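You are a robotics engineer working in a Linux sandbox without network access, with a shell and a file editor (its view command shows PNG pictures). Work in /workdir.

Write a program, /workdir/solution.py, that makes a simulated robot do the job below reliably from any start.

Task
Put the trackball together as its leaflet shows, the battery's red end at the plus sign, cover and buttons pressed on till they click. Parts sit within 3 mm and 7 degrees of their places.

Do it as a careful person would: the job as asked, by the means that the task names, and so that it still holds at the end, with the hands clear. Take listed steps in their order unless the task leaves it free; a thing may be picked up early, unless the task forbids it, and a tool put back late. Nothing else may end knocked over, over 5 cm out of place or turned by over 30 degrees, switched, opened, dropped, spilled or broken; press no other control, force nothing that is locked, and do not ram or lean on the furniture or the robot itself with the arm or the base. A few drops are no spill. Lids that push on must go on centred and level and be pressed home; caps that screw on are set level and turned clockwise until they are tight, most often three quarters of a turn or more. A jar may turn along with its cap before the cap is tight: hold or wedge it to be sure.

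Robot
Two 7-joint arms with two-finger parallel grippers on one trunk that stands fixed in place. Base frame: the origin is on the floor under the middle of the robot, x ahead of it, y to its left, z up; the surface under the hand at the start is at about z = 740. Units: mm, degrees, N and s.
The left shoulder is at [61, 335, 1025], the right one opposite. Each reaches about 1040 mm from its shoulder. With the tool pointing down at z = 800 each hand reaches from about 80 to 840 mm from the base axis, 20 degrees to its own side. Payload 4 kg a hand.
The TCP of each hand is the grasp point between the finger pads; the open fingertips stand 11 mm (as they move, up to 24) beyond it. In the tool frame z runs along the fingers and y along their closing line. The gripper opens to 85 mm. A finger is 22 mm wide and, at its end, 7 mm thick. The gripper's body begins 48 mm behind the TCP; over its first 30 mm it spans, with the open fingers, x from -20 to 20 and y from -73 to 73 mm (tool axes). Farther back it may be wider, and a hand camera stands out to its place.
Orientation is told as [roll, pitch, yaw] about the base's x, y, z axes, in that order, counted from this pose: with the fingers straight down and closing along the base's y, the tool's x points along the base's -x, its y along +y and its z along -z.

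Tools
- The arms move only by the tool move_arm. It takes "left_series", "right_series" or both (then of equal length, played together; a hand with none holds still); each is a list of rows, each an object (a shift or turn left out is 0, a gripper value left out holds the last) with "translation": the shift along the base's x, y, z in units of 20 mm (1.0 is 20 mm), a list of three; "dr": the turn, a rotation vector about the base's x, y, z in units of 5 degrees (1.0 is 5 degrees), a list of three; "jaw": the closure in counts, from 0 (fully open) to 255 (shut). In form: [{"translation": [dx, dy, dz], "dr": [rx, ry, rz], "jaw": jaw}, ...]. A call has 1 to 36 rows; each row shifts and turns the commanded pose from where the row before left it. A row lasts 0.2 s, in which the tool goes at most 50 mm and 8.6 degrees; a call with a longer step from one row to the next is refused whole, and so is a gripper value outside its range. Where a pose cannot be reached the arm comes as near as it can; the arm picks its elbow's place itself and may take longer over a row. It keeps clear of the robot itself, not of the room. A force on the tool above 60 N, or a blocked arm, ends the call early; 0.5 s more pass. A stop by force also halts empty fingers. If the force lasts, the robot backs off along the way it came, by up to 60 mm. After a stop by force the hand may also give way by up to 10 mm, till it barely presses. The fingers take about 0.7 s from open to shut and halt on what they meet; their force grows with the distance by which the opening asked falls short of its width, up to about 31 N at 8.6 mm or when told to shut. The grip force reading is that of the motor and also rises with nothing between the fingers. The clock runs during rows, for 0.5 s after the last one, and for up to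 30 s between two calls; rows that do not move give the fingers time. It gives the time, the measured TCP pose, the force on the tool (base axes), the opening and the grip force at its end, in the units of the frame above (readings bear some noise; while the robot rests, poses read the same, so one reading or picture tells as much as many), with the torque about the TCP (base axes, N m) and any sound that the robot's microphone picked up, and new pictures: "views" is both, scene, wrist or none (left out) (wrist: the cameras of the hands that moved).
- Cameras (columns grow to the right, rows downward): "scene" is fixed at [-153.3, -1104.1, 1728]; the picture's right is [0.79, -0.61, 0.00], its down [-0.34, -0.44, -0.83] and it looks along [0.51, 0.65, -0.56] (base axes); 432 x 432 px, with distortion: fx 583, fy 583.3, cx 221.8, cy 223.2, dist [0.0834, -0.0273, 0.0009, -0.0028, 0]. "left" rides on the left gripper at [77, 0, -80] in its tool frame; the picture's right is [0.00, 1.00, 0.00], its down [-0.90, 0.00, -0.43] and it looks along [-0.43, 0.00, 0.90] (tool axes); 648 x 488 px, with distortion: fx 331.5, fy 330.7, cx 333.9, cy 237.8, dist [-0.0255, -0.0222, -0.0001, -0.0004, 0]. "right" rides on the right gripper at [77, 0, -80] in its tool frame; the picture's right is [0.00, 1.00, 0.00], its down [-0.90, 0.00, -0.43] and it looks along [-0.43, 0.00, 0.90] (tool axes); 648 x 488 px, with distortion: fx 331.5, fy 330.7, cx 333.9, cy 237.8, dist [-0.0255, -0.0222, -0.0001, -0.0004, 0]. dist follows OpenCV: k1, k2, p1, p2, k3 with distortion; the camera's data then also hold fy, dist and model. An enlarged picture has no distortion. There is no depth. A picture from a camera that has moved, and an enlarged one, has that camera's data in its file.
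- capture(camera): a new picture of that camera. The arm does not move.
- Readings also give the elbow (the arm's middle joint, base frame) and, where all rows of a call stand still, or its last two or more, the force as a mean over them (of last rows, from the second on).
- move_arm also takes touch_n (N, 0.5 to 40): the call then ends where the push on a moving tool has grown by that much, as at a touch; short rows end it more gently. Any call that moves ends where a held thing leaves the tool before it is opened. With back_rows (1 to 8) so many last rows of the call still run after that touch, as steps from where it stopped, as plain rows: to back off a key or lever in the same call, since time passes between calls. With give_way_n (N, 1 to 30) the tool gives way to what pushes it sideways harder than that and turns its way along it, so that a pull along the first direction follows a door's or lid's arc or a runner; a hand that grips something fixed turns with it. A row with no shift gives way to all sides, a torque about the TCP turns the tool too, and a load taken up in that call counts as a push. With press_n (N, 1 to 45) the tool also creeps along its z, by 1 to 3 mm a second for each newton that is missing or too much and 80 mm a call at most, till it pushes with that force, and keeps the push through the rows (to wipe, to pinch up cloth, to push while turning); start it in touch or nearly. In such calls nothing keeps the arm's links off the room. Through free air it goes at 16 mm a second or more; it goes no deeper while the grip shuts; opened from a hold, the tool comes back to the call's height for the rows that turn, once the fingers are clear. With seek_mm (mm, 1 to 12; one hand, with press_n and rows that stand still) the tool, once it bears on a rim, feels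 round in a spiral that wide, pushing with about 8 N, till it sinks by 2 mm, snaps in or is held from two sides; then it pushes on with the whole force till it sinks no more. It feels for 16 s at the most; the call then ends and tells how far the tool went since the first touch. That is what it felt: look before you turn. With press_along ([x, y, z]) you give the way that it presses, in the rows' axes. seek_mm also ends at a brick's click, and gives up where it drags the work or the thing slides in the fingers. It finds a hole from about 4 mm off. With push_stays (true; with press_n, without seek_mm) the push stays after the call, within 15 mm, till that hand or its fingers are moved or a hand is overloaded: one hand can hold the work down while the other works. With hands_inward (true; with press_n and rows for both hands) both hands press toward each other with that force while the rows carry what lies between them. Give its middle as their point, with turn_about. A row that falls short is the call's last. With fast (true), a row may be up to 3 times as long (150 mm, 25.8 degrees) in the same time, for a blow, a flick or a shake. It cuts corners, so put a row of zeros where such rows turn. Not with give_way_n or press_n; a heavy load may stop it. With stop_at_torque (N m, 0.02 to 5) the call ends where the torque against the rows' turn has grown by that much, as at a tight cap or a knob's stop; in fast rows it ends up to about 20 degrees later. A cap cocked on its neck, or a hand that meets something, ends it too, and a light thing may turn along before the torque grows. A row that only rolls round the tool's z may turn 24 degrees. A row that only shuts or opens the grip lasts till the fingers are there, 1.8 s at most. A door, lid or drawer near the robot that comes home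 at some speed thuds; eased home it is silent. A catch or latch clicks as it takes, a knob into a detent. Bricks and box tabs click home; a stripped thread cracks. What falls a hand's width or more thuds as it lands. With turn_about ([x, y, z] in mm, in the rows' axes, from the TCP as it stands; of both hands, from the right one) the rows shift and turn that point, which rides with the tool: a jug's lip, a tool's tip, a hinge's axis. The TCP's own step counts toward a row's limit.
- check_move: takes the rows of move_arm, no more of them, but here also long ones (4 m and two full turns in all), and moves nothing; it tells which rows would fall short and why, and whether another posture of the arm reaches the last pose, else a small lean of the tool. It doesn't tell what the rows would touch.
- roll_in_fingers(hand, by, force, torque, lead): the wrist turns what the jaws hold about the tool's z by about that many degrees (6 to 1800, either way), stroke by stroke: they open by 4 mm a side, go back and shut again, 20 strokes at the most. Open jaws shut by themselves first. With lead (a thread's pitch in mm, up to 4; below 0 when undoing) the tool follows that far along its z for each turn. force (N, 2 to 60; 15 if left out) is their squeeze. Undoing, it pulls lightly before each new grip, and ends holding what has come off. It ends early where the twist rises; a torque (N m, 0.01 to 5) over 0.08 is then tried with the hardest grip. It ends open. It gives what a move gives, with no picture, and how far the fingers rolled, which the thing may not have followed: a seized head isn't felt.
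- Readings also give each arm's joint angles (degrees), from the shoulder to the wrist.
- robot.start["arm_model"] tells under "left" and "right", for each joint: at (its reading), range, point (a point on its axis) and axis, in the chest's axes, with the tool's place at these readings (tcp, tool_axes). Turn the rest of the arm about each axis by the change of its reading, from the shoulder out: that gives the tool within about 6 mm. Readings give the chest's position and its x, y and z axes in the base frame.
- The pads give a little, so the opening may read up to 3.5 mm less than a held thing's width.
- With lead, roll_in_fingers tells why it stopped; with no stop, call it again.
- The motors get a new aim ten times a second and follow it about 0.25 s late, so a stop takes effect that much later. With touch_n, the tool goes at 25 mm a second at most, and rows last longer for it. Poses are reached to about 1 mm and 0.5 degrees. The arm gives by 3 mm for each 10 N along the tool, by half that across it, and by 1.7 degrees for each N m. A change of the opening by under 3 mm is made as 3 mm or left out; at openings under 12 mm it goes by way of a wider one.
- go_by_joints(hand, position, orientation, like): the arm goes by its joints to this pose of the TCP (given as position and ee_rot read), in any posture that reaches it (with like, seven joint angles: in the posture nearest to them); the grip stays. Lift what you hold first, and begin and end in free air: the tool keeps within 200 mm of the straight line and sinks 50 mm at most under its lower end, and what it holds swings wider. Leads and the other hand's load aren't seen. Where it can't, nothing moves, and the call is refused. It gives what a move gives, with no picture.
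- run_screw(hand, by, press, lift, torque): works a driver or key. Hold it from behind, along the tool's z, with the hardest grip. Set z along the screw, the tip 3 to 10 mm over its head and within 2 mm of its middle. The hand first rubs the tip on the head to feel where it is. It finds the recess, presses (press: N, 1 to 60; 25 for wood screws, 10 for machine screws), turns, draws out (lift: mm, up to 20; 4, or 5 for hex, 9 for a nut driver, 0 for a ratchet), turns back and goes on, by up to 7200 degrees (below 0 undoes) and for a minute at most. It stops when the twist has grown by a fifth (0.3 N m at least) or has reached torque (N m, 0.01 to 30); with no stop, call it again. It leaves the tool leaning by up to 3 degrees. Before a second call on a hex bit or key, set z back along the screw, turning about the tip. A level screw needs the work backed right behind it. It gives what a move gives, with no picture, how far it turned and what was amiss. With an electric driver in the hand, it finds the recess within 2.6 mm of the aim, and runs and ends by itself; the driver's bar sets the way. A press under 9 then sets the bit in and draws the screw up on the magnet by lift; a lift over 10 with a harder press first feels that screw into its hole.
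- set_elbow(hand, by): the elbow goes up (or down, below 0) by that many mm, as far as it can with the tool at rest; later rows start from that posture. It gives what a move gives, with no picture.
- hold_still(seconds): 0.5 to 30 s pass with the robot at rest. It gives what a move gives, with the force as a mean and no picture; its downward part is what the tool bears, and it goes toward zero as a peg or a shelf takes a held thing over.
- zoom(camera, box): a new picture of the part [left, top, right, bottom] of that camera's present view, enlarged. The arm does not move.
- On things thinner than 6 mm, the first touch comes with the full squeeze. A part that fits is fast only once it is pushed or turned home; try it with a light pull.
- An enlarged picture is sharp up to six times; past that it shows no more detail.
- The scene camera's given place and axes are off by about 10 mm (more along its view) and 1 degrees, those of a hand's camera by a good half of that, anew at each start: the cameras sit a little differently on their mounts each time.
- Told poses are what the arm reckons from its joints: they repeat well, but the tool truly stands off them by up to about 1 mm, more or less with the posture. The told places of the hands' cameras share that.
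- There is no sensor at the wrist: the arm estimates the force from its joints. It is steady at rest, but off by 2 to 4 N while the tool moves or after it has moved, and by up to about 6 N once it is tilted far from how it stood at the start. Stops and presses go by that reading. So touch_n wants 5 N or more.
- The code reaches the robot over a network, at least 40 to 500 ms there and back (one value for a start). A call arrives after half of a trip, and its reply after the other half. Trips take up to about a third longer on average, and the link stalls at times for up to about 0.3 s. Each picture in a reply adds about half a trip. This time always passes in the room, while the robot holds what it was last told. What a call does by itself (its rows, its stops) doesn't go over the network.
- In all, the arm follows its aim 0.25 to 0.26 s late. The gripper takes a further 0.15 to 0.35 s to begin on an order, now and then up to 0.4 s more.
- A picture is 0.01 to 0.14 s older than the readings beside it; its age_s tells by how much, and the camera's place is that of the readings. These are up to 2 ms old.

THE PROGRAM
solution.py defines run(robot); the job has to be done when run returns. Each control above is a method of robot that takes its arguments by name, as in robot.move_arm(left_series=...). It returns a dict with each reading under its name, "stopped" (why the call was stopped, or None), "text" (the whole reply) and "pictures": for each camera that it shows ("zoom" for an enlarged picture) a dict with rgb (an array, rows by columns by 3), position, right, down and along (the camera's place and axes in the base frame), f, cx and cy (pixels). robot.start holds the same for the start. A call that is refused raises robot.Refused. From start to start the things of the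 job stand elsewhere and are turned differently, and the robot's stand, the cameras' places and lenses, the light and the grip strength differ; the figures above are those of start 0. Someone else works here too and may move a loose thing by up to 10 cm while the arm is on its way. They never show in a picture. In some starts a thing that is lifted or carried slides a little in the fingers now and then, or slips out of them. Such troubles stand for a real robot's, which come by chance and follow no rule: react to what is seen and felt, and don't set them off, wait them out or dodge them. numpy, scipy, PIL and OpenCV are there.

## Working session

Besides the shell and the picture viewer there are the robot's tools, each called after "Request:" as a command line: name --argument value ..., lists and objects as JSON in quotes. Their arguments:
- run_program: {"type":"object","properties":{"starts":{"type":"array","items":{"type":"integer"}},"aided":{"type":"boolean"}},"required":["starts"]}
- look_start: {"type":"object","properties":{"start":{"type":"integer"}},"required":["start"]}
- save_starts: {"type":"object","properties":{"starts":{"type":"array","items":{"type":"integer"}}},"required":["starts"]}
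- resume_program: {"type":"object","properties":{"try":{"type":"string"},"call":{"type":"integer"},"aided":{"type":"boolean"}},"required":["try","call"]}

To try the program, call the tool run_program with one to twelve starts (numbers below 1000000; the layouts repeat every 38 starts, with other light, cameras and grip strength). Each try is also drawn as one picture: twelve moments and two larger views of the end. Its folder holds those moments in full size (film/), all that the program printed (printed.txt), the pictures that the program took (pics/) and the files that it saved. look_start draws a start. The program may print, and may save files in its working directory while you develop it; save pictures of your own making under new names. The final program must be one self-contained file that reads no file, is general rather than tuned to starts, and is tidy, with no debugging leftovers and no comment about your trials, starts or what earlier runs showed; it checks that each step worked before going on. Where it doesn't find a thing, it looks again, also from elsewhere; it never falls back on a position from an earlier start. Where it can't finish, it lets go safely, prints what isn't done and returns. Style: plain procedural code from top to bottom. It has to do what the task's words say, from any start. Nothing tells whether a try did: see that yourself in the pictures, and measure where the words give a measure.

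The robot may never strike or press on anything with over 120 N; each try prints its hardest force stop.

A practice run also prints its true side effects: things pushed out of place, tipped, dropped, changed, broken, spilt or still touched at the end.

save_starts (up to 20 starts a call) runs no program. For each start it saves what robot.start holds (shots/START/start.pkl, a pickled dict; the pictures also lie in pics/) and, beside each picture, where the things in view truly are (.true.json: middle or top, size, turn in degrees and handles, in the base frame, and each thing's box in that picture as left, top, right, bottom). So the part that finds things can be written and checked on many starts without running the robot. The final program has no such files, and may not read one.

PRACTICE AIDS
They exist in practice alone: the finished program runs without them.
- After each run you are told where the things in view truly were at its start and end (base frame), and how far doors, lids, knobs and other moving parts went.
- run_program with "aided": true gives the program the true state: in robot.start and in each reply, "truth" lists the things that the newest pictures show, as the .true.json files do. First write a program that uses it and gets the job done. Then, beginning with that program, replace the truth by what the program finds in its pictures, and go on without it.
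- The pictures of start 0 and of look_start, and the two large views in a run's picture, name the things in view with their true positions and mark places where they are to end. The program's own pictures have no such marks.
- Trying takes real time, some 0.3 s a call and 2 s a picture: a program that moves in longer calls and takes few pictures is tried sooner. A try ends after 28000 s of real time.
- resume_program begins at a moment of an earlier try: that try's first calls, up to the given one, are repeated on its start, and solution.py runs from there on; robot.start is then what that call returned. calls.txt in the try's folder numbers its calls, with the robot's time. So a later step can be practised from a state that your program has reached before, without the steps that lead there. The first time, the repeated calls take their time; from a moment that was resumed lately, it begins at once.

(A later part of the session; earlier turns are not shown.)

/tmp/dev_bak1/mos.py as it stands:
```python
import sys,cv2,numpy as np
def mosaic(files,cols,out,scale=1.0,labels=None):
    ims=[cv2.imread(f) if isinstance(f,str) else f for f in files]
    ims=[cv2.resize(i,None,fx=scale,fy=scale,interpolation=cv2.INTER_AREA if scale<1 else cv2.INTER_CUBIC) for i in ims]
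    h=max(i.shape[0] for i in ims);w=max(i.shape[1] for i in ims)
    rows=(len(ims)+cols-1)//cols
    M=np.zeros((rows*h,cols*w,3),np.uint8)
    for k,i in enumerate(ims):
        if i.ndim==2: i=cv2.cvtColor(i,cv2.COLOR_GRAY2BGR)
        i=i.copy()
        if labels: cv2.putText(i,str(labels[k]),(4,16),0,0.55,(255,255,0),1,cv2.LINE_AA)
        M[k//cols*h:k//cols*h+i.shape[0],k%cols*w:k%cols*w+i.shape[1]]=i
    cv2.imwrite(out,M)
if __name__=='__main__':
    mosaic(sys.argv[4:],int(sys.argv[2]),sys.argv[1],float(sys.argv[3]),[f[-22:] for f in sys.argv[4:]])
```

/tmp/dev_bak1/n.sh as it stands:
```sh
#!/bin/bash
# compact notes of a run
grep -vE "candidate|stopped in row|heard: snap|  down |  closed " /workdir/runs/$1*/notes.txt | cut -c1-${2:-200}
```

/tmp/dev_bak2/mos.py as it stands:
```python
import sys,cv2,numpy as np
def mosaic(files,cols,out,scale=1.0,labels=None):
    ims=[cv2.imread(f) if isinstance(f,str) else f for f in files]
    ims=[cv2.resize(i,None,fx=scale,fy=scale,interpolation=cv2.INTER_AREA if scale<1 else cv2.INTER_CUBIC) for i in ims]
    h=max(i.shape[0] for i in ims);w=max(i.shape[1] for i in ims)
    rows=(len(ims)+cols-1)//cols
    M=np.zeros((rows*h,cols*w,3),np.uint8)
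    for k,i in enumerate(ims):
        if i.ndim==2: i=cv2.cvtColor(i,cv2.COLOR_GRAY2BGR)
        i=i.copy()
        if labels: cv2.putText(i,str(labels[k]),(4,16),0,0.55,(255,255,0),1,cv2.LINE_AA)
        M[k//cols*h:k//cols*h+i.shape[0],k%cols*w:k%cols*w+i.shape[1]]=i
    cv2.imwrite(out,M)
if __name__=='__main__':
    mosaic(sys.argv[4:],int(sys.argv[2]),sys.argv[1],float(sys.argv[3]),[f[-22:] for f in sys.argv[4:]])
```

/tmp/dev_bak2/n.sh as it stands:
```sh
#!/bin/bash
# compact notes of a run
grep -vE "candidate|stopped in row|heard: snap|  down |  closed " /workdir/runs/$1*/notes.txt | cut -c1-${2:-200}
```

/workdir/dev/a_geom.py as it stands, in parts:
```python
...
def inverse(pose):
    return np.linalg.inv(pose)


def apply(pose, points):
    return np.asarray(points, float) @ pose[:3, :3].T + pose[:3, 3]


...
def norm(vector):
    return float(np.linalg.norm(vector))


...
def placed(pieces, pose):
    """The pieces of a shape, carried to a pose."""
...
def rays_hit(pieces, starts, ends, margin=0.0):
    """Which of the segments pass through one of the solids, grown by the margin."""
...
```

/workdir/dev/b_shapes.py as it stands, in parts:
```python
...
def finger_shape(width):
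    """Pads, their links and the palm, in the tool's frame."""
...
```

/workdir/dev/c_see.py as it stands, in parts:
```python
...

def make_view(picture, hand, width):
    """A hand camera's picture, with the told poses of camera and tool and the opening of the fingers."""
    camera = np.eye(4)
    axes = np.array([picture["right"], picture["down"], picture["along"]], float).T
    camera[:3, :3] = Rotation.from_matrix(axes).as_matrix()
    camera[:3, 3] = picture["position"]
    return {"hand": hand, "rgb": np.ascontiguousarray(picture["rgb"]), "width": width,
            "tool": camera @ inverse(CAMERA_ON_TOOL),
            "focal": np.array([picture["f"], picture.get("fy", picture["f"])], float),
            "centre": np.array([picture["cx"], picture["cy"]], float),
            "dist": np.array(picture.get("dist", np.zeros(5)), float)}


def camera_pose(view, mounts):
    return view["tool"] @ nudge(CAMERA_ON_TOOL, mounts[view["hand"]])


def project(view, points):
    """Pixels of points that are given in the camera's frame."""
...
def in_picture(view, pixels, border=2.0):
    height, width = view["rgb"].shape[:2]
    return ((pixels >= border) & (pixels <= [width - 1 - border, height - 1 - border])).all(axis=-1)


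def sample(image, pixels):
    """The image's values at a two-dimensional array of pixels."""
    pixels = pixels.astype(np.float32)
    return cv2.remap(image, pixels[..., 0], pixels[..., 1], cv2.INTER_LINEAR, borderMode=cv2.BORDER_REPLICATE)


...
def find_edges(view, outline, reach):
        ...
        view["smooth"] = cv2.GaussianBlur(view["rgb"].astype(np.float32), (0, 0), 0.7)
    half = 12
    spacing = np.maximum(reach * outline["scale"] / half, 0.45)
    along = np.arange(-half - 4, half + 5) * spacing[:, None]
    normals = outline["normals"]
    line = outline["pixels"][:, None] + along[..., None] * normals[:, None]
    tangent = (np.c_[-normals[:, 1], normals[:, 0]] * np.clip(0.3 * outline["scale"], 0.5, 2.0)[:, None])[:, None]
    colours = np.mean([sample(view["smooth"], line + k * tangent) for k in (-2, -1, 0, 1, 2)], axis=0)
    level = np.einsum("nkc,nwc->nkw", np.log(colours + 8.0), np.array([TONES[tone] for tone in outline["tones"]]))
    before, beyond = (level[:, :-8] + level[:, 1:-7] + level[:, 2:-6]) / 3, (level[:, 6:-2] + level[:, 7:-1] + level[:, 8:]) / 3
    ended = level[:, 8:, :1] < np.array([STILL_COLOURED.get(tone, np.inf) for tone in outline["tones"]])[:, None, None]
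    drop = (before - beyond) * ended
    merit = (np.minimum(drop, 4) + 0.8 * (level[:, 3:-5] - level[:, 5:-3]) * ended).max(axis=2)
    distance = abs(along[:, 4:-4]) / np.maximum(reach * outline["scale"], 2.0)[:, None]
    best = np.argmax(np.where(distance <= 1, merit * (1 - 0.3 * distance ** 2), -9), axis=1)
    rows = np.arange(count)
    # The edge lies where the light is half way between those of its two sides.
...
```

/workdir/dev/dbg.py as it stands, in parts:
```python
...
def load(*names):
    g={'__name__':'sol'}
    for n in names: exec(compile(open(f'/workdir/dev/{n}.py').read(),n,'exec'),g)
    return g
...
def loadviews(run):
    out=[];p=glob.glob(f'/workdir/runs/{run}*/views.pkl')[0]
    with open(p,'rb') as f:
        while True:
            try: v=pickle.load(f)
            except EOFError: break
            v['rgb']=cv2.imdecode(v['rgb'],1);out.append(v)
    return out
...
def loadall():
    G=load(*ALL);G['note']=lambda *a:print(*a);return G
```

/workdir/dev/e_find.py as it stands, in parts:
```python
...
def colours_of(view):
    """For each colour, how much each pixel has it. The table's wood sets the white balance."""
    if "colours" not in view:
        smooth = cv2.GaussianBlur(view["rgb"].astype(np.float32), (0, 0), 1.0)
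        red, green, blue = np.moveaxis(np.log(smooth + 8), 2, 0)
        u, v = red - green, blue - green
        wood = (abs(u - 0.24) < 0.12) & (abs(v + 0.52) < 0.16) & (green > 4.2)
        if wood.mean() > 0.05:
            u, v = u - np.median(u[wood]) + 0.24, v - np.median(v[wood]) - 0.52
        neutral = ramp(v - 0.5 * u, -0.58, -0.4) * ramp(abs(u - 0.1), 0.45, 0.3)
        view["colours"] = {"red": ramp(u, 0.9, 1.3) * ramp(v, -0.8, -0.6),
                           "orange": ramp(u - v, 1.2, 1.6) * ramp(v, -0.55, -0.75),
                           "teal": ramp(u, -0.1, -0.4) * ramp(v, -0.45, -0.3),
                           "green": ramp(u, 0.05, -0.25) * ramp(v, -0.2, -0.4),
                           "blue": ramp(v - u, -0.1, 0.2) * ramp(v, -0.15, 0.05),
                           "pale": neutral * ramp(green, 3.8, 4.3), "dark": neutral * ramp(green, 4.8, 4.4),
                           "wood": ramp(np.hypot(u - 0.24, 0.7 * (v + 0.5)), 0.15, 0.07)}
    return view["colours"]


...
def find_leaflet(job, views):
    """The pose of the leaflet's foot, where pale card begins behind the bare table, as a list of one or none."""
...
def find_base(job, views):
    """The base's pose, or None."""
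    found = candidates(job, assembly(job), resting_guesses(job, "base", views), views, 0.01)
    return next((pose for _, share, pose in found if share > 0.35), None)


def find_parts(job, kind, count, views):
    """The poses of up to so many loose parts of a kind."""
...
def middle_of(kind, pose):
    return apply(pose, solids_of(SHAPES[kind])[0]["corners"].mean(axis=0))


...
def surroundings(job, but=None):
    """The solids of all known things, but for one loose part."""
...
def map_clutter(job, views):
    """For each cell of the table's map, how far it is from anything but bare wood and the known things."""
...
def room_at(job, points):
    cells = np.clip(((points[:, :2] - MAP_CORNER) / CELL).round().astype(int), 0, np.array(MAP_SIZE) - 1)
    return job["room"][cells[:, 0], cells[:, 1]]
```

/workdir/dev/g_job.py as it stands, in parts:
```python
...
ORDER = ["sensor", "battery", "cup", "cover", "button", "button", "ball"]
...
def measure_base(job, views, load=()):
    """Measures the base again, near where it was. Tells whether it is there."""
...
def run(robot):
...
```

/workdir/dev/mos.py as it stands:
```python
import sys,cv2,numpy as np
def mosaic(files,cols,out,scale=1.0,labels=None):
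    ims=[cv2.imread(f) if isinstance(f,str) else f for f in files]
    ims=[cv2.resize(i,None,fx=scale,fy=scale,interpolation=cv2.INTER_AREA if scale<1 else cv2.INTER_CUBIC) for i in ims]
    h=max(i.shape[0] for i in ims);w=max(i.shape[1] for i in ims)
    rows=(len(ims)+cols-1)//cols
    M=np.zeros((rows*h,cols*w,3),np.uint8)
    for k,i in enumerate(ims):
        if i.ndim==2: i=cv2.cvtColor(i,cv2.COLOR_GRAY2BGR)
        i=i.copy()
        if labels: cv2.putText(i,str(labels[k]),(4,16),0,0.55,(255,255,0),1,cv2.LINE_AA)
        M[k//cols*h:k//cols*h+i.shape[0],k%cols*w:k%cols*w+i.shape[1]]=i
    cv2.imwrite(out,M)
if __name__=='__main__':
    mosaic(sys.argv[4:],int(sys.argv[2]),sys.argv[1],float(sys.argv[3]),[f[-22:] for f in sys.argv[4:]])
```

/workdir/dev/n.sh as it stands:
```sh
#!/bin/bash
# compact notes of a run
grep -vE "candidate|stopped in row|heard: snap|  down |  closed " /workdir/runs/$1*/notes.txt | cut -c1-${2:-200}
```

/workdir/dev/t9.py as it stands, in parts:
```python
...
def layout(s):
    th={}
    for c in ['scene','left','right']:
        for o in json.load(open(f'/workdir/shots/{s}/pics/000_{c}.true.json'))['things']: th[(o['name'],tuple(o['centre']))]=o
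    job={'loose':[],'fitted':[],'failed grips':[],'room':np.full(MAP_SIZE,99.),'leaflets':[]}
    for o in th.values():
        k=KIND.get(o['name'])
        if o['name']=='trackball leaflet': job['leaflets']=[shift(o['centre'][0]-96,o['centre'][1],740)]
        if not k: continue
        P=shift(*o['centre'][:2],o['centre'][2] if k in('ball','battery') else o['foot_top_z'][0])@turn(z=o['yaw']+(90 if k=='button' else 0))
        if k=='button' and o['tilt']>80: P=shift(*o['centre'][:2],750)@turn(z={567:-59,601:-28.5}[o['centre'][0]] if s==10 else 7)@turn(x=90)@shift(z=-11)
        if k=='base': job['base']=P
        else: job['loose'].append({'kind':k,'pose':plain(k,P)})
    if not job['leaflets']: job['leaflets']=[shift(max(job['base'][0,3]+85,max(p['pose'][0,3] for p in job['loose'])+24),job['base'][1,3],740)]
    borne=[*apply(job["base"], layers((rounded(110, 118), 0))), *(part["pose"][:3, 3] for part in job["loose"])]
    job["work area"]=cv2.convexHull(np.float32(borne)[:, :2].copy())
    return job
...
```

Request:
save_starts --starts '[100,101,102,103,104,105,106,107,108,109,110,111,112,113,114,115,116,117,118,119]'

```text
shots/100: start.pkl, pics/000_scene.true.json, pics/000_right.true.json, pics/000_left.true.json
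shots/101: start.pkl, pics/000_scene.true.json, pics/000_right.true.json, pics/000_left.true.json
shots/102: start.pkl, pics/000_scene.true.json, pics/000_right.true.json, pics/000_left.true.json
shots/103: start.pkl, pics/000_scene.true.json, pics/000_right.true.json, pics/000_left.true.json
shots/104: start.pkl, pics/000_scene.true.json, pics/000_right.true.json, pics/000_left.true.json
shots/105: start.pkl, pics/000_scene.true.json, pics/000_right.true.json, pics/000_left.true.json
shots/106: start.pkl, pics/000_scene.true.json, pics/000_right.true.json, pics/000_left.true.json
shots/107: start.pkl, pics/000_scene.true.json, pics/000_right.true.json, pics/000_left.true.json
shots/108: start.pkl, pics/000_scene.true.json, pics/000_right.true.json, pics/000_left.true.json
shots/109: start.pkl, pics/000_scene.true.json, pics/000_right.true.json, pics/000_left.true.json
shots/110: start.pkl, pics/000_scene.true.json, pics/000_right.true.json, pics/000_left.true.json
shots/111: start.pkl, pics/000_scene.true.json, pics/000_right.true.json, pics/000_left.true.json
shots/112: start.pkl, pics/000_scene.true.json, pics/000_right.true.json, pics/000_left.true.json
shots/113: start.pkl, pics/000_scene.true.json, pics/000_right.true.json, pics/000_left.true.json
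shots/114: start.pkl, pics/000_scene.true.json, pics/000_right.true.json, pics/000_left.true.json
shots/115: start.pkl, pics/000_scene.true.json, pics/000_right.true.json, pics/000_left.true.json
shots/116: start.pkl, pics/000_scene.true.json, pics/000_right.true.json, pics/000_left.true.json
shots/117: start.pkl, pics/000_scene.true.json, pics/000_right.true.json, pics/000_left.true.json
shots/118: start.pkl, pics/000_scene.true.json, pics/000_right.true.json, pics/000_left.true.json
shots/119: start.pkl, pics/000_scene.true.json, pics/000_right.true.json, pics/000_left.true.json
```

```bash
cd /workdir/dev && cat > u2.py <<'EOF'
from dbg import *
ss=range(40,120)
mosaic([f'/workdir/shots/{s}/pics/000_left.png' for s in ss],10,'/tmp/a.png',0.29,list(ss))
EOF
python3 u2.py
```

```text
(no output)
```

View /tmp/a.png

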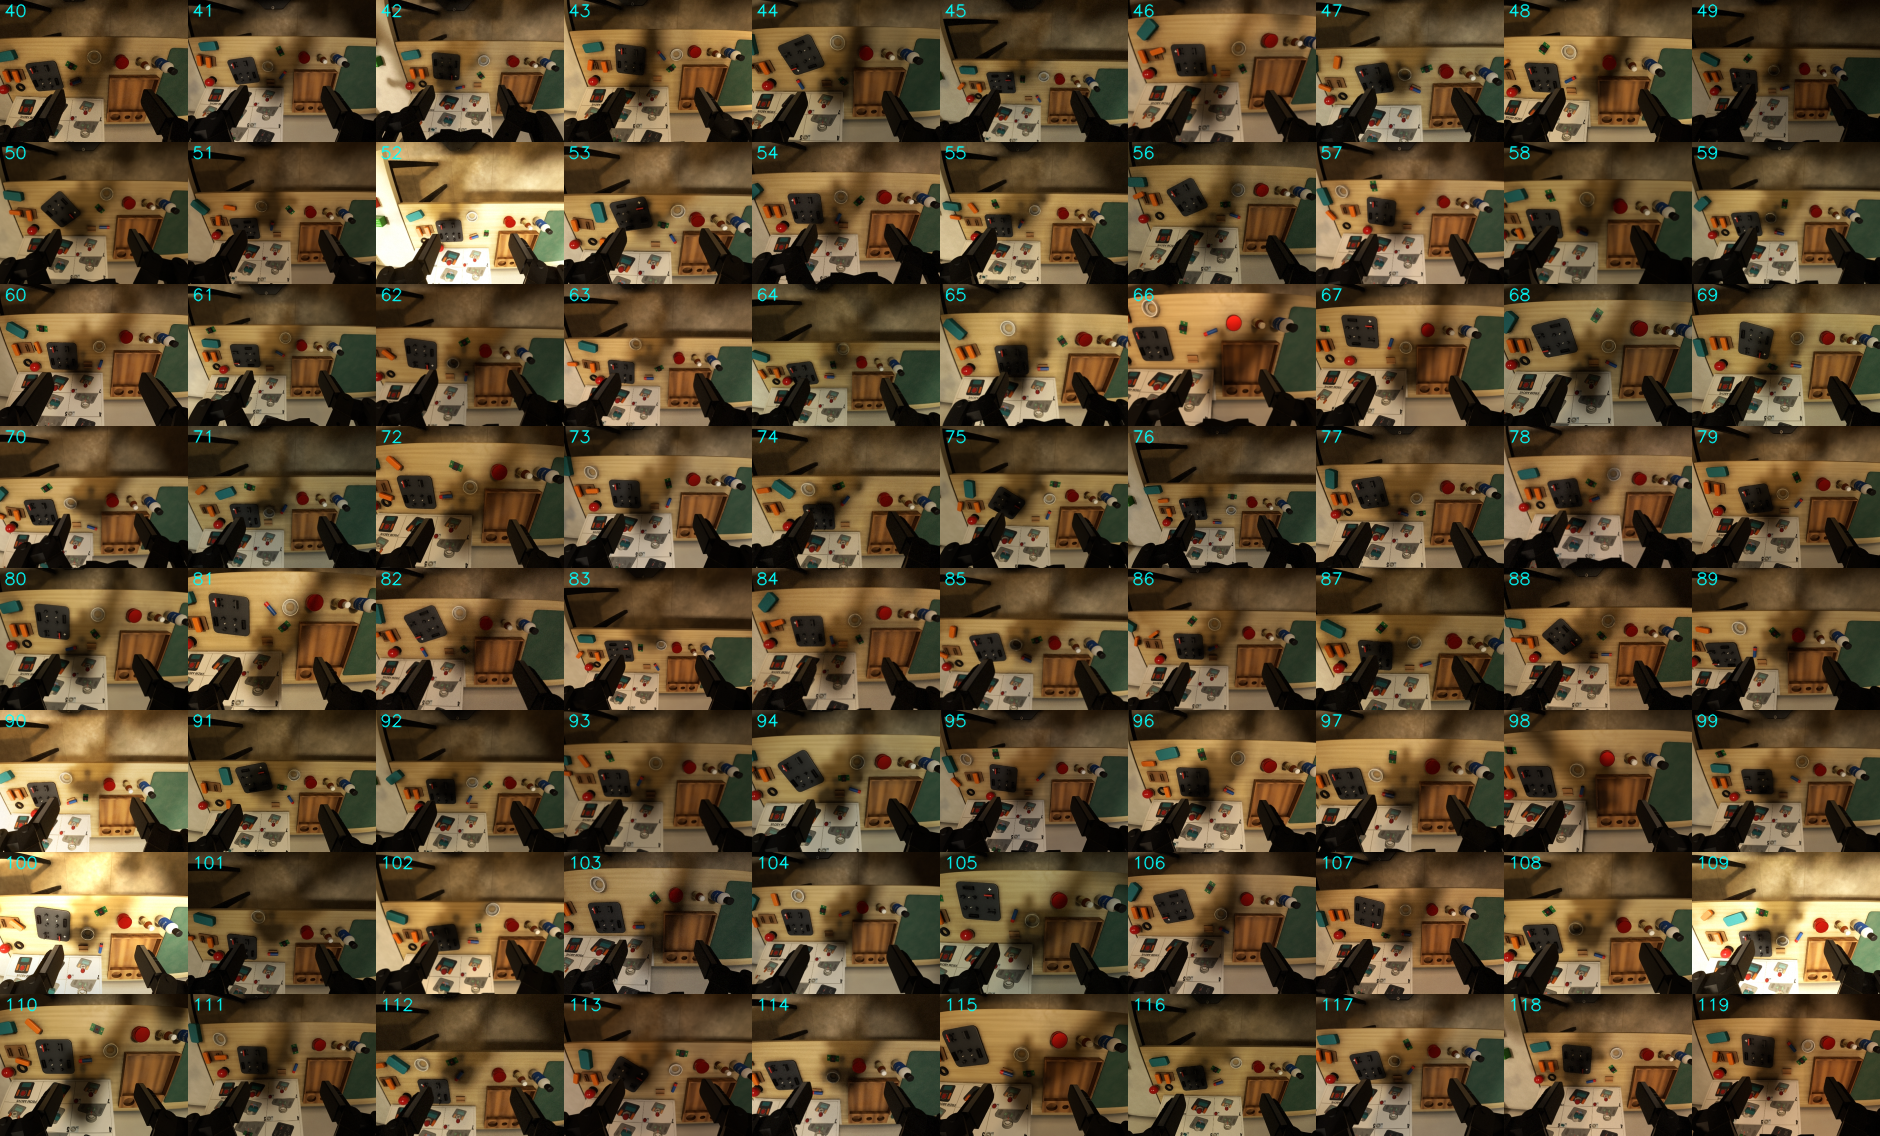

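```bash
cd /workdir/dev && cat > u2.py <<'EOF'
from dbg import *
ss=[52,90,100,109]
V=loadviews('025_start52')
mosaic([f'/workdir/shots/{s}/pics/000_left.png' for s in ss]+[V[1]['rgb'][...,::-1].copy(),V[4]['rgb'][...,::-1].copy()],3,'/tmp/a.png',0.9,list(ss)+['52 v1','52 v4'])
for s in range(0,120):
    out=[]
    for c in ['left','right','scene']:
        im=cv2.imread(f'/workdir/shots/{s}/pics/000_{c}.png')
        out.append((int(np.percentile(im[...,1],85)),round(float((im[...,2]>250).mean()),2)))
    if out[0][0]>150 or out[1][0]>190 or out[0][0]<65: print(s,out)
EOF
python3 u2.py; cat ../shots/52/pics/000_left.json
```

```text
6 [(171, 0.0), (143, 0.0), (208, 0.08)]
8 [(125, 0.0), (198, 0.01), (142, 0.0)]
24 [(210, 0.0), (228, 0.14), (207, 0.0)]
52 [(252, 0.25), (230, 0.0), (253, 0.3)]
65 [(159, 0.0), (170, 0.0), (178, 0.04)]
66 [(152, 0.0), (153, 0.0), (139, 0.0)]
81 [(160, 0.0), (165, 0.0), (166, 0.0)]
90 [(203, 0.05), (249, 0.27), (224, 0.02)]
100 [(251, 0.28), (233, 0.03), (238, 0.17)]
102 [(158, 0.0), (162, 0.0), (138, 0.0)]
109 [(251, 0.26), (236, 0.02), (209, 0.0)]
{"position": [362.9, 133.8, 1142.4], "right": [-0.0025, 1.0, 0.002], "down": [0.903, 0.0013, 0.4297], "along": [0.4297, 0.0028, -0.903], "f": 331.5, "cx": 333.9, "cy": 237.8, "fy": 330.7, "dist": [-0.0255, -0.0222, -0.0001, -0.0004, 0], "model": "radial", "age_s": 0.03}
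```

View /tmp/a.png

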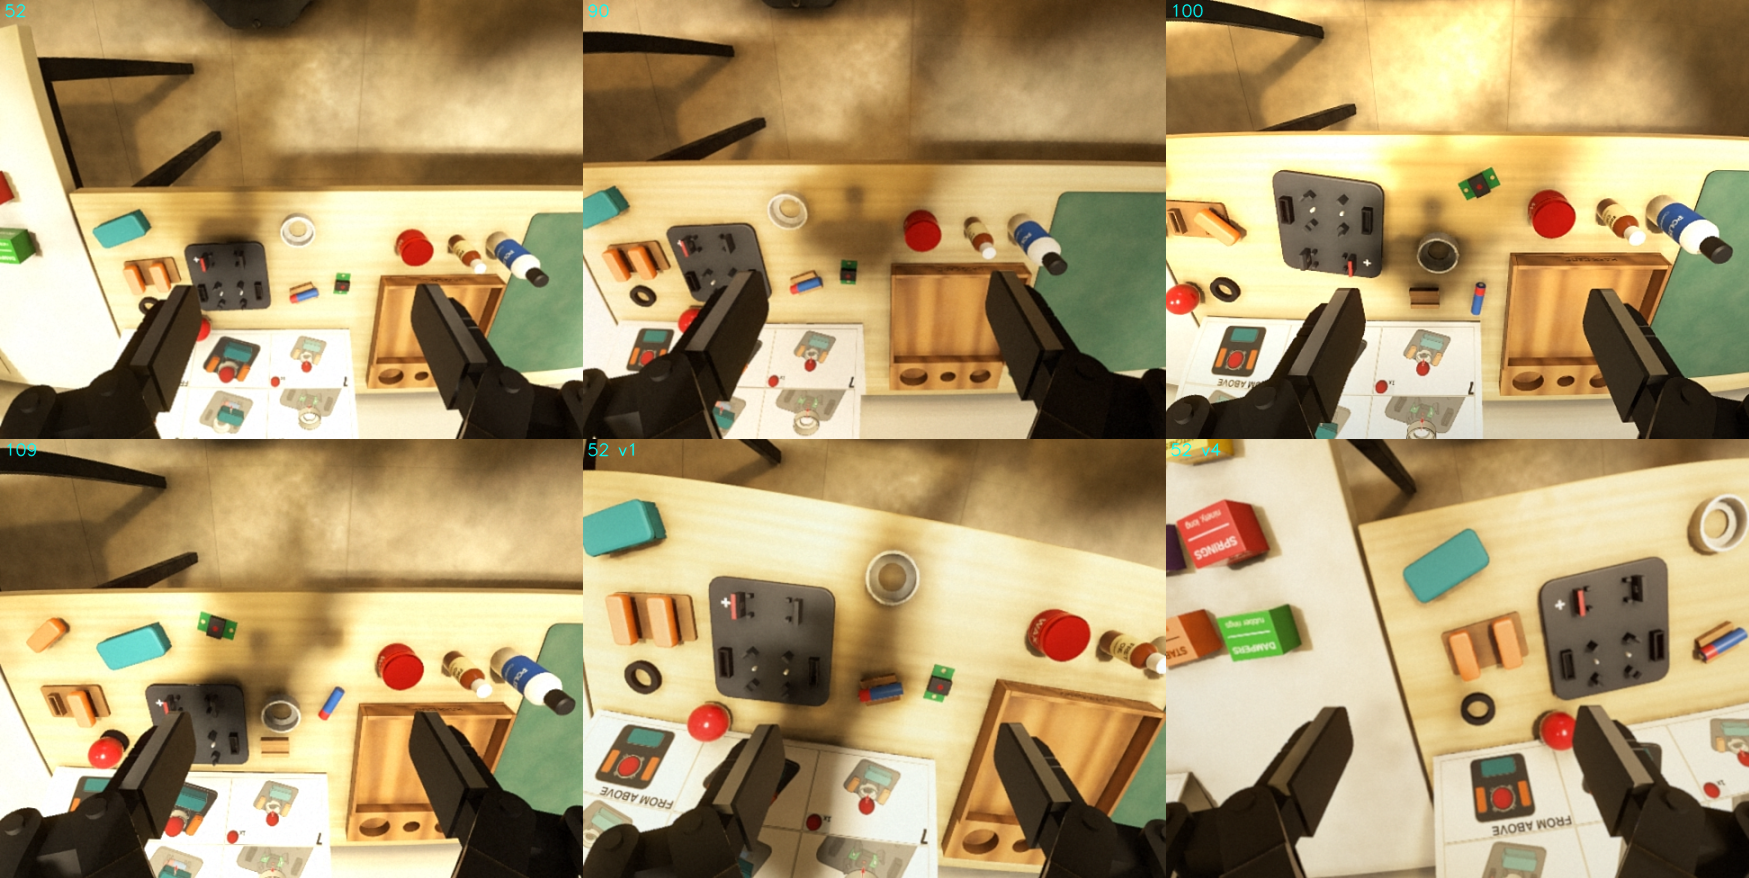

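```bash
cd /workdir/dev && cat > u3.py <<'EOF'
from dbg import *
import t9
from t9 import *
import matplotlib; matplotlib.use('Agg'); import matplotlib.pyplot as plt
fig,ax=plt.subplots(2,3,figsize=(16,9))
for s in [52,90,100,109,24,6,8,65,49,41,105,66]:
    job=layout(s%38);st=pickle.load(open(f'/workdir/shots/{s}/start.pkl','rb'))
    for ci,c in enumerate(['left','right']):
        v=make_view(st['pictures'][c],c,85);job['mounts']={c:np.zeros(6)}
        pts=np.array([[x,y,740] for x in range(360,800,4) for y in range(-400,450,4) if cv2.pointPolygonTest(job['work area'],(x,y),False)>0],float)
        room=np.full(len(pts),99.)
        for piece in surroundings(job):
            o=cv2.convexHull(piece['corners'][:,:2].astype('float32'));room=np.minimum(room,[-cv2.pointPolygonTest(o,p[:2],True) for p in pts])
        pts=pts[room>25];cam=camera_pose(v,job['mounts'])
        pts=pts[~rays_hit(placed(finger_shape(85),v['tool']),pts,cam[:3,3],6)]
        px=project(v,apply(inverse(cam),pts));px=px[in_picture(v,px)]
        if len(px)<10: continue
        col=sample(cv2.GaussianBlur(v['rgb'].astype('float32'),(0,0),1.5),px[None])[0]
        ax[ci,0].plot(col[:,1],col[:,0],'.',ms=2,label=str(s));ax[ci,1].plot(col[:,1],col[:,2],'.',ms=2)
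        L=np.log(col+8);ax[ci,2].plot(col[:,1],L[:,2]-L[:,1],'.',ms=2);ax[ci,2].set_ylim(-.9,0)
        print(s,c,np.percentile(v['rgb'].reshape(-1,3),99.5,axis=0))
for a in ax.ravel(): a.grid()
ax[0,0].legend(markerscale=6);plt.tight_layout();plt.savefig('/tmp/a.png',dpi=90)
EOF
python3 u3.py
```

```text
Traceback (most recent call last):
  File "/workdir/dev/u3.py", line 4, in <module>
    import matplotlib; matplotlib.use('Agg'); import matplotlib.pyplot as plt
    ^^^^^^^^^^^^^^^^^
ModuleNotFoundError: No module named 'matplotlib'
```

View /tmp/a.png

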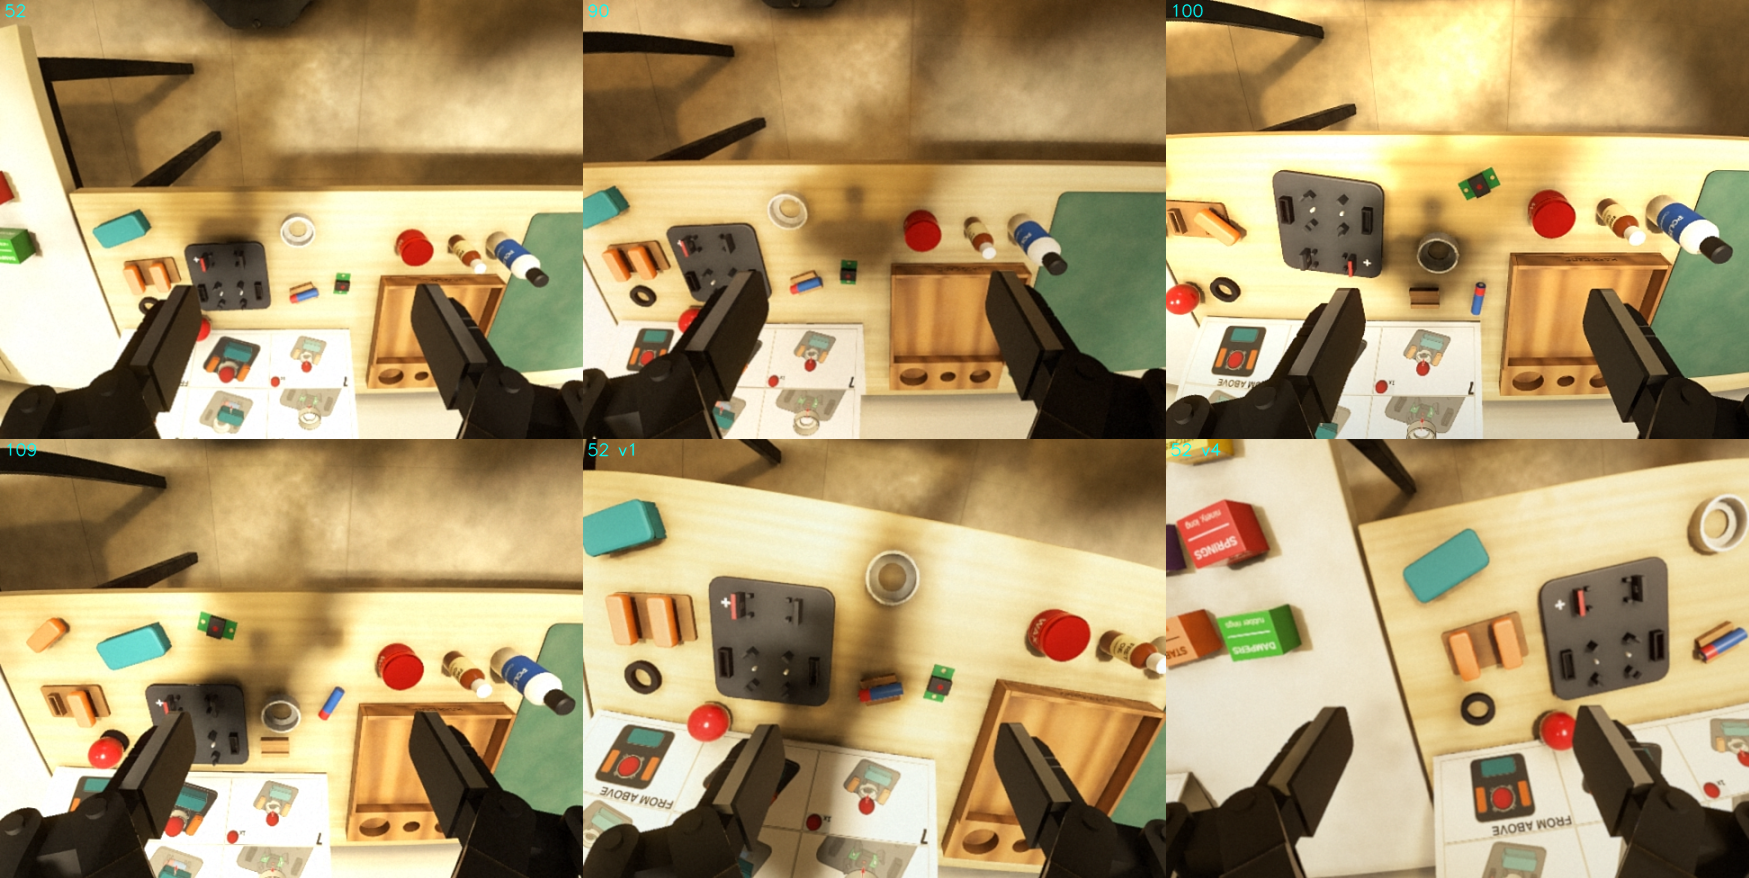

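```bash
cd /workdir/dev && cat > u3.py <<'EOF'
from dbg import *
import t9
from t9 import *
def woodpix(s,c):
    job=layout(s%38);st=pickle.load(open(f'/workdir/shots/{s}/start.pkl','rb'))
    v=make_view(st['pictures'][c],c,85);job['mounts']={c:np.zeros(6)}
    pts=np.array([[x,y,740] for x in range(360,800,4) for y in range(-400,450,4) if cv2.pointPolygonTest(job['work area'],(x,y),False)>0],float)
    room=np.full(len(pts),99.)
    for piece in surroundings(job):
        o=cv2.convexHull(piece['corners'][:,:2].astype('float32'));room=np.minimum(room,[-cv2.pointPolygonTest(o,p[:2],True) for p in pts])
    pts=pts[room>22];cam=camera_pose(v,job['mounts'])
    pts=pts[~rays_hit(placed(finger_shape(85),v['tool']),pts,cam[:3,3],6)]
    px=project(v,apply(inverse(cam),pts));px=px[in_picture(v,px)]
    if len(px)<10: return v,np.zeros((0,3))
    return v,sample(cv2.GaussianBlur(v['rgb'].astype('float32'),(0,0),1.5),px[None])[0]
if __name__=='__main__':
  bins=[30,50,70,90,110,130,150,170,190,205,220,235,250,256]
  print(bins)
  for s in [52,90,100,109,24,6,8,65,49,41,105]:
    for c in ['left','right']:
        v,col=woodpix(s,c);L=np.log(col+8);o=''
        for a,b in zip(bins,bins[1:]):
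            k=(col[:,1]>=a)&(col[:,1]<b)
            o+=' %3d/%3d'%(100*np.median(L[k,0]-L[k,1]),100*np.median(L[k,2]-L[k,1])) if k.sum()>3 else '    -   '
        print('%3d'%s,c[0],o,np.percentile(v['rgb'].reshape(-1,3),99.5,axis=0).astype(int))
EOF
python3 u3.py
```

```text
[30, 50, 70, 90, 110, 130, 150, 170, 190, 205, 220, 235, 250, 256]
 52 l     -       -       -     30/-63    -     25/-66  22/-63  20/-61  16/-55  13/-48   8/-33   5/-27    -    [255 255 255]
 52 r     -       -     31/-63  30/-63  27/-63  24/-61  22/-59  18/-55  14/-45  10/-33   8/-28    -       -    [247 241 225]
 90 l     -       -       -     30/-60  26/-56  23/-54  21/-51  18/-48  15/-44  11/-35  10/-32    -       -    [255 248 234]
 90 r     -       -     28/-58  26/-54  24/-53  21/-52  20/-52  19/-50  16/-47  15/-45    -       -       -    [255 255 254]
100 l   37/-57  30/-55  28/-58  27/-57  26/-56  24/-57  24/-60  23/-61  21/-62  15/-54  10/-42   3/-32   0/-21 [255 255 250]
100 r     -     30/-43  27/-41  28/-60  28/-60  26/-60  24/-63  19/-46  14/-36  10/-31   6/-23   5/-20    -    [255 244 236]
109 l     -       -     27/-60  27/-59  26/-58  24/-61  22/-64  20/-62  17/-56  14/-51  10/-43   2/-30   0/-24 [255 255 255]
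109 r     -     27/-61  27/-62  26/-62  25/-63  22/-68  20/-64  16/-56  14/-53    -      6/-32   4/-28    -    [254 255 239]
 24 l   28/-43  28/-58  26/-57  26/-57  26/-60  23/-67  18/-53  15/-46  11/-43   8/-37   6/-31    -       -    [246 247 228]
 24 r   28/-59  31/-62  31/-64  33/-66  33/-73  28/-66  24/-55  21/-53  18/-50  17/-49    -       -       -    [255 251 208]
  6 l   31/-59  30/-60  31/-70  29/-65  23/-55  18/-48  14/-43  15/-43    -       -       -       -       -    [234 224 195]
  6 r   48/-61  41/-56  40/-56  32/-53  23/-49  19/-45  19/-43    -       -       -       -       -       -    [210 184 155]
  8 l   36/-76  33/-71  30/-63  27/-56  25/-55    -       -       -       -       -       -       -       -    [181 152 119]
  8 r   37/-78  29/-69  26/-66  25/-61  23/-55  21/-52  18/-49  15/-44    -       -       -       -       -    [254 219 190]
 65 l   29/-61  29/-66  29/-67  24/-52  23/-51  20/-54  19/-52  18/-47    -       -       -       -       -    [221 203 166]
 65 r   29/-62  30/-66  30/-67  25/-52  24/-54  21/-53  19/-49  17/-42    -       -       -       -       -    [224 203 167]
 49 l   27/-58  27/-59  25/-58    -       -       -       -       -       -       -       -       -       -    [126 110  86]
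 49 r   31/-64  28/-56  27/-55  27/-57  27/-57  26/-55    -       -       -       -       -       -       -    [255 242 189]
 41 l   31/-62  32/-67  30/-62  28/-55  24/-51  21/-50  19/-47    -       -       -       -       -       -    [203 182 153]
 41 r   34/-65  34/-69  32/-62  28/-54  25/-51  22/-49    -       -       -       -       -       -       -    [195 170 137]
105 l     -       -       -     18/-53  15/-51  13/-48    -       -       -       -       -       -       -    [166 161 130]
105 r     -       -     27/-65  26/-60  24/-56  22/-53    -       -       -       -       -       -       -    [214 182 140]
```

```bash
cd /workdir/dev && cp -r /workdir/dev /tmp/dev_bak3 && python3 - <<'EOF'
import re
p='c_see.py';s=open(p).read()
s=s.replace('''def make_view(picture''','''def log_light(colours):
    """The logarithm of pixel values, with the highlights, which the camera squeezes, drawn out again."""
    return np.log(colours + 130 * (np.maximum(colours - 170, 0) / 85) ** 2.3 + 8)


def make_view(picture''')
s=s.replace('np.log(colours + 8.0)','log_light(colours)')
open(p,'w').write(s)
p='e_find.py';s=open(p).read()
s=s.replace('np.moveaxis(np.log(smooth + 8), 2, 0)','np.moveaxis(log_light(smooth), 2, 0)')
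open(p,'w').write(s)
EOF
cat > u4.py <<'EOF'
from dbg import *
import t9,time,re
G=loadall();G['note']=lambda *a:None;globals().update({k:v for k,v in G.items() if k[0]!='_'})
def case(run):
    s=int(run.split('start')[1]);V=loadviews(run)
    txt=open(glob.glob(f'/workdir/runs/{run}*/notes.txt')[0]).read()
    m=re.search(r'v(\d+) PLAN',txt)
    if m and int(m[1])<len(V): n=int(m[1]);mounts=V[n]['mounts'];views=V[:6]
    elif run=='025_start52': mounts={'left':np.array([5.85,-1.82,-0.03,-0.04,-0.36,0.31]),'right':np.array([-4.2,2.3,1.23,0.07,0.13,0.42])};views=V[:6]
    else: mounts=V[-1]['mounts'];views=V[:6]
    return s,views,mounts,V
def test(run):
    s,views,mounts,V=case(run);T=t9.layout(s%38)
    job={'mounts':mounts,'leaflets':[],'work area':None,'fitted':[],'loose':[]}
    r=[];G['note']=lambda *a:r.append(a)
    job['leaflets']=find_leaflet(job,views);o='%s leaf %s '%(run,(job['leaflets'][0][:2,3]-T['leaflets'][0][:2,3]).round() if job['leaflets'] else None)
    job['base']=find_base(job,views)
    if job['base'] is None: return o+'NO BASE'
    measure_base(job,views);o+='base %.1f sh %.2f'%(norm(job['base'][:2,3]-T['base'][:2,3]),r[-1][2])
    for kind in dict.fromkeys(ORDER):
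        r.clear();P=find_parts(job,kind,ORDER.count(kind),views);tr=[middle_of(kind,p['pose']) for p in T['loose'] if p['kind']==kind]
        cand=[(min(norm(a[1][:2]-t[:2]) for t in tr) if tr else 0,a[3],a[5]) for a in r if a[0]=='  candidate']
        o+=' |%s '%kind[:3]+','.join('%.1f'%min([norm(middle_of(kind,p)-t) for t in tr] or [-1]) for p in P)+(' MISSING' if len(P)<ORDER.count(kind) else '')
        o+=' %s/%s'%(','.join('%d'%(100*c[1]) for c in cand if c[0]<14),'%d'%(100*max([c[1] for c in cand if c[0]>=14],default=0)))
        job['loose']+=[{'kind':kind,'pose':p} for p in P]
    room=map_clutter(job,views);job['room']=room
    pts=np.array([[x,y,740] for x in range(360,800,4) for y in range(-400,450,4) if cv2.pointPolygonTest(T['work area'],(x,y),False)>0],float)
    return o+' |bare %d'%(100*(room_at(job,pts)>0).mean())
if __name__=='__main__':
    from multiprocessing import Pool
    with Pool(2) as p:
        for o in p.imap(test,sys.argv[1:]): print(o,flush=True)
EOF
ls ../runs | grep -E "^02[2-5]" | tr '\n' ' '; export OMP_NUM_THREADS=1; time python3 u4.py $(ls ../runs | grep -E "^02[45]")
```

```text
022_start0 022_start10 022_start13 022_start22 023_start10 023_start22 023_start5 024_start1 024_start19 024_start7 024_start9 025_start41 025_start42 025_start46 025_start48 025_start49 025_start50 025_start52 025_start53 024_start1 leaf [0. 2.] base 45.0 sh 0.89 |sen 274.1 /86 |bat 122.6 /83 |cup 318.7 /69 |cov 56.0 /96 |but 28.1,49.5 /91 |bal 139.5 /82 |bare 95
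024_start19 leaf [ 14. -20.] base 1.0 sh 0.89 |sen 0.3 86/0 |bat 1.4 83,47/0 |cup 0.3 69/0 |cov 0.3 96/41 |but 1.0,1.0 89,91/59 |bal 1.4 82/0 |bare 95
024_start7 leaf [28.  0.] base 0.2 sh 0.92 |sen 0.8 93/0 |bat 0.6 75,76,50/52 |cup 0.4 71/0 |cov 0.2 97/48 |but 0.8,0.7 93,89/53 |bal 1.0 83/50 |bare 95
024_start9 leaf [ 25. -28.] base 0.5 sh 0.94 |sen 1.2 92/0 |bat 1.0 73,42,73/51 |cup 0.3 69/0 |cov 0.6 98/65 |but 0.3,1.4 84,92/48 |bal 1.6 76/42 |bare 93
025_start41 leaf [2. 8.] base 1.2 sh 0.90 |sen 1.3 88/0 |bat 0.9 92,43/0 |cup 1.0 78/0 |cov 0.5 90/42 |but 0.4,0.4 85,87,44/48 |bal 1.0 82/45 |bare 99
025_start42 leaf [ -1. -10.] base 1.1 sh 0.92 |sen 1.2 90/0 |bat 0.9 87,88/40 |cup 0.8 81/0 |cov 0.9 97/45 |but 0.5,0.5 94,90,52,49,46,43/50 |bal 0.4 85/44 |bare 98
025_start46 leaf [1. 7.] base 1.0 sh 0.85 |sen 1.0 85/0 |bat 1.2 78,78,44/0 |cup 0.5 70/0 |cov 1.1 99/45 |but 1.9,1.1 86,98,59,45/61 |bal 2.0 88/41 |bare 97
025_start48 leaf [ 29. -41.] base 0.9 sh 0.93 |sen 0.2 92/0 |bat 0.6 94,95,40/51 |cup 0.3 78/0 |cov 1.2 99/74 |but 0.8,0.8 /94 |bal 1.3 87/47 |bare 93
025_start49 leaf [14. -5.] base 0.7 sh 0.93 |sen 0.4 91/0 |bat 0.7 87,86/50 |cup 1.1 73/0 |cov 0.9 97/66 |but 0.3,0.4 85,93/54 |bal 0.7 85/0 |bare 98
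025_start50 leaf [ 27. -17.] base 0.8 sh 0.92 |sen 0.7 89/0 |bat 0.8 90,47/42 |cup 1.2 70/0 |cov 1.0 97/47 |but 1.3,0.6 95,87,73/59 |bal 0.5 85/0 |bare 98
025_start52 leaf [-3.  2.] base 0.9 sh 0.87 |sen 0.6 91/0 |bat 0.7 90,91,45/0 |cup 0.7 71/0 |cov 0.6 91/64 |but 0.5,0.9 71,79/65 |bal 1.4 66,65/49 |bare 98
025_start53 leaf [ 30. -65.] base 0.6 sh 0.87 |sen 0.3 77/0 |bat 0.6 73,73,71/49 |cup 0.3 59,60/0 |cov 0.6 96/67 |but 1.0,1.0 90,73,57/45 |bal 0.4 85/40 |bare 96
real	1m1.442s
user	1m47.640s
sys	0m0.838s
```

```bash
cd /workdir/dev && ./n.sh 025_start48 170 | awk '$1>268 && $1<425' | grep -v "held first" | grep -vE "^ *[0-9.]+ v[0-9]+    (sensor|battery|cup|cover|ball)" | head -70; echo; ./n.sh 025_start49 170 | awk '$1>150 && $1<215' | grep -v "held first" | head -40
```

```text
 269.4 v68   base [ 0.09 -0.16 -0.07 -0.03  0.02 -0.02] 0.94 253
 269.4 v68   inspect button 0.91 [[93.8   1.86] [ 1.58  1.86]] 
 269.4 v68   still cup 0.84 (0.9855516666695391, 0.8473898658101615)
 274.8 v68     press [-0.1  0.   1.8] [ 0.29 -0.5  -0.37]
 275.9 v68     press [-1.5  0.4  6.6] [ 0.49 -0.6  -0.57]
 276.9 v68     press [-2.8  0.8 11.4] [ 0.29 -0.5  -1.67]
 282.5 v70   base [ 0.07  0.33 -0.09 -0.04  0.01  0.01] 0.97 261
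 282.5 v70   inspect button 0.90 [[94.38  1.57] [ 0.64  1.57]] 
 282.5 v70   still cup 0.84 (0.9857341892983166, 0.8002447608594888)
 282.5 v70 PLAN button right 52 [ 61.41 -42.    -0.  ] [-91.59  48.     0.  ] [-5.89 -0.   26.5 ] 13.42 None
 298.5 v71   track button 1 [-0.22  0.36  0.02 -2.26  1.36  0.06] 0.96 [ 0.18  0.28 -0.02  2.26 -1.36 -0.16] 0.94
 300.2 v72   track button 1 [-0.19 -0.34  0.3   0.82  0.02  0.73] 0.99 [ 0.22  0.1  -0.3  -0.82 -0.02 -0.56] 0.96
 300.2 v72   track button 2 [ 0.09  0.41 -0.78 -2.08  1.38  0.21] 0.94 [-0.08 -0.26  0.78  2.08 -1.39 -0.24] 0.95
 300.2 v72   pick at [ 606.62 -133.11  749.75] -28.54 open 66 
 305.0 v72 SETBACK ['button']
 336.9 v81   base [ 0.05 -0.16 -0.23 -0.03  0.06 -0.25] 0.84 630
 336.9 v81 base [630.61  94.5  740.  ] -91.73 leaflet [[744.  54.]]
 336.9 v81    button [ 606.6  -134.11  749.75] -28.68 up [0. 1. 0.]
 336.9 v81 PLAN button right 52 [-118.68   56.      0.  ] [ 88.27 -34.     0.  ] [ 5.95 -0.   31.06] 15.91 None
 353.9 v82   track button 1 [-0.09  0.47 -0.62 -1.66  1.38  0.17] 1.00 [-0.04 -0.05  0.62  1.66 -1.38 -0.08] 1.00
 355.6 v83   track button 1 [ 0.85  0.59  2.44  4.42 -2.29  0.26] 0.78 [-0.28 -0.39 -2.44 -4.42  2.29 -0.09] 0.76
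 355.6 v83   track button 2 [-0.33  0.06 -1.36 -2.15  1.41 -0.14] 0.90 [-0.13 -0.21  1.36  2.14 -1.41 -0.05] 0.88
 355.6 v83   pick at [ 606.58 -133.64  749.75] -28.61 open 66 
 360.1 v83 SETBACK ['button']
 393.2 v92   base [ 0.3  -0.16 -0.54  0.03  0.07 -0.23] 0.83 604
 393.2 v92 base [631.05  94.47 740.  ] -91.75 leaflet [[744.  54.]]
 393.2 v92    button [ 606.59 -133.78  749.75] -28.48 up [0. 1. 0.]
 393.2 v92 PLAN button right 52 [ 61.52 -42.    -0.  ] [-91.75  48.     0.  ] [-5.89 -0.   26.5 ] 18.44 None
 414.4 v93   track button 1 [-0.14  0.59  0.06 -2.51  1.19 -0.16] 0.97 [ 0.15  0.29 -0.06  2.51 -1.19  0.14] 0.94
 416.1 v94   track button 1 [-0.52  0.09  0.72  0.63  0.27  0.98] 1.00 [ 0.58  0.93 -0.72 -0.63 -0.27 -0.72] 0.88
 416.1 v94   track button 2 [-0.27 -1.16 -0.09 -2.51  1.22 -0.37] 0.97 [ 0.03  0.45  0.1   2.5  -1.22  0.28] 0.91
 416.1 v94   pick at [ 606.43 -132.6   749.75] -28.33 open 66 
 420.7 v94 SETBACK ['button']

 154.1 v39   grip [-0.11  0.19 -0.05 -0.02 -0.13 -0.  ] 0.79 
 159.8 v40   held [-0.01 -0.06  0.14  0.   -0.03  0.  ] 0.79 
 159.8 v41   base [ 2.5  -0.44 -0.07 -0.   -0.    0.12] 0.57 51
 161.5 v42   held [-0.02 -0.05  0.14  0.   -0.03  0.  ] 0.77 
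 161.5 v43   base [ 0.06  0.1  -0.11 -0.   -0.01  0.28] 0.63 42
 162.9 v43     above [0.25 0.51 9.23] [ 0.3  -0.03 -0.36]
 164.1 v43   lowered (0, 0) [0.72 0.25 6.53] fall 0.00 [ 0.5 -1.   0.4]
 164.9 v43     above [-0.96  0.6   9.73] [ 0.3  -0.03 -0.36]
 166.2 v43   lowered (0, 0.9) [-1.06  1.24  7.64] fall 0.00 [ 0.  -0.6  1. ]
 167.1 v43     above [ 0.86 -0.99  9.74] [ 0.19 -0.12 -0.37]
 168.2 v43   lowered (0, -0.9) [ 0.48 -1.23  7.54] fall 0.00 [1.5 0.4 0.9]
 169.5 v44   held [-0.05 -0.05  0.19 -0.    0.    0.  ] 0.77 
 169.5 v45   base [-0.57  0.01 -0.09 -0.    0.01 -0.41] 0.53 43
 169.5 v45   set down [568.   0. 740.]
 174.7 v46   held [ 0.01  0.01  0.12 -0.    0.    0.  ] 0.82 
 181.0 v46 SETBACK ['cup']
 202.7 v52   base [ 0.54  0.35 -0.81  0.    0.14 -0.02] 0.90 928
 202.7 v52 base [678.67  17.68 740.  ] -95.48 leaflet [[778.  12.]]
 202.7 v52    cup [568.26  -0.64 740.  ] -0.87 up [ 0. -0.  1.]
 202.7 v52    cover [ 559.85 -113.    740.  ] 58.98 up [ 0. -0.  1.]
 202.7 v52    button [ 645.94 -110.07  747.  ] 3.24 up [-0. -0.  1.]
 202.7 v52    button [ 648.74 -154.16  747.  ] 3.28 up [-0. -0.  1.]
 202.7 v52    ball [ 727.33 -138.6   765.85] 0.00 up [0. 0. 1.]
 202.7 v52 PLAN cup left 52 [14.13  5.   -0.  ] [174.52   5.     0.  ] [-0.78  0.   24.76] 0.10 None
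```

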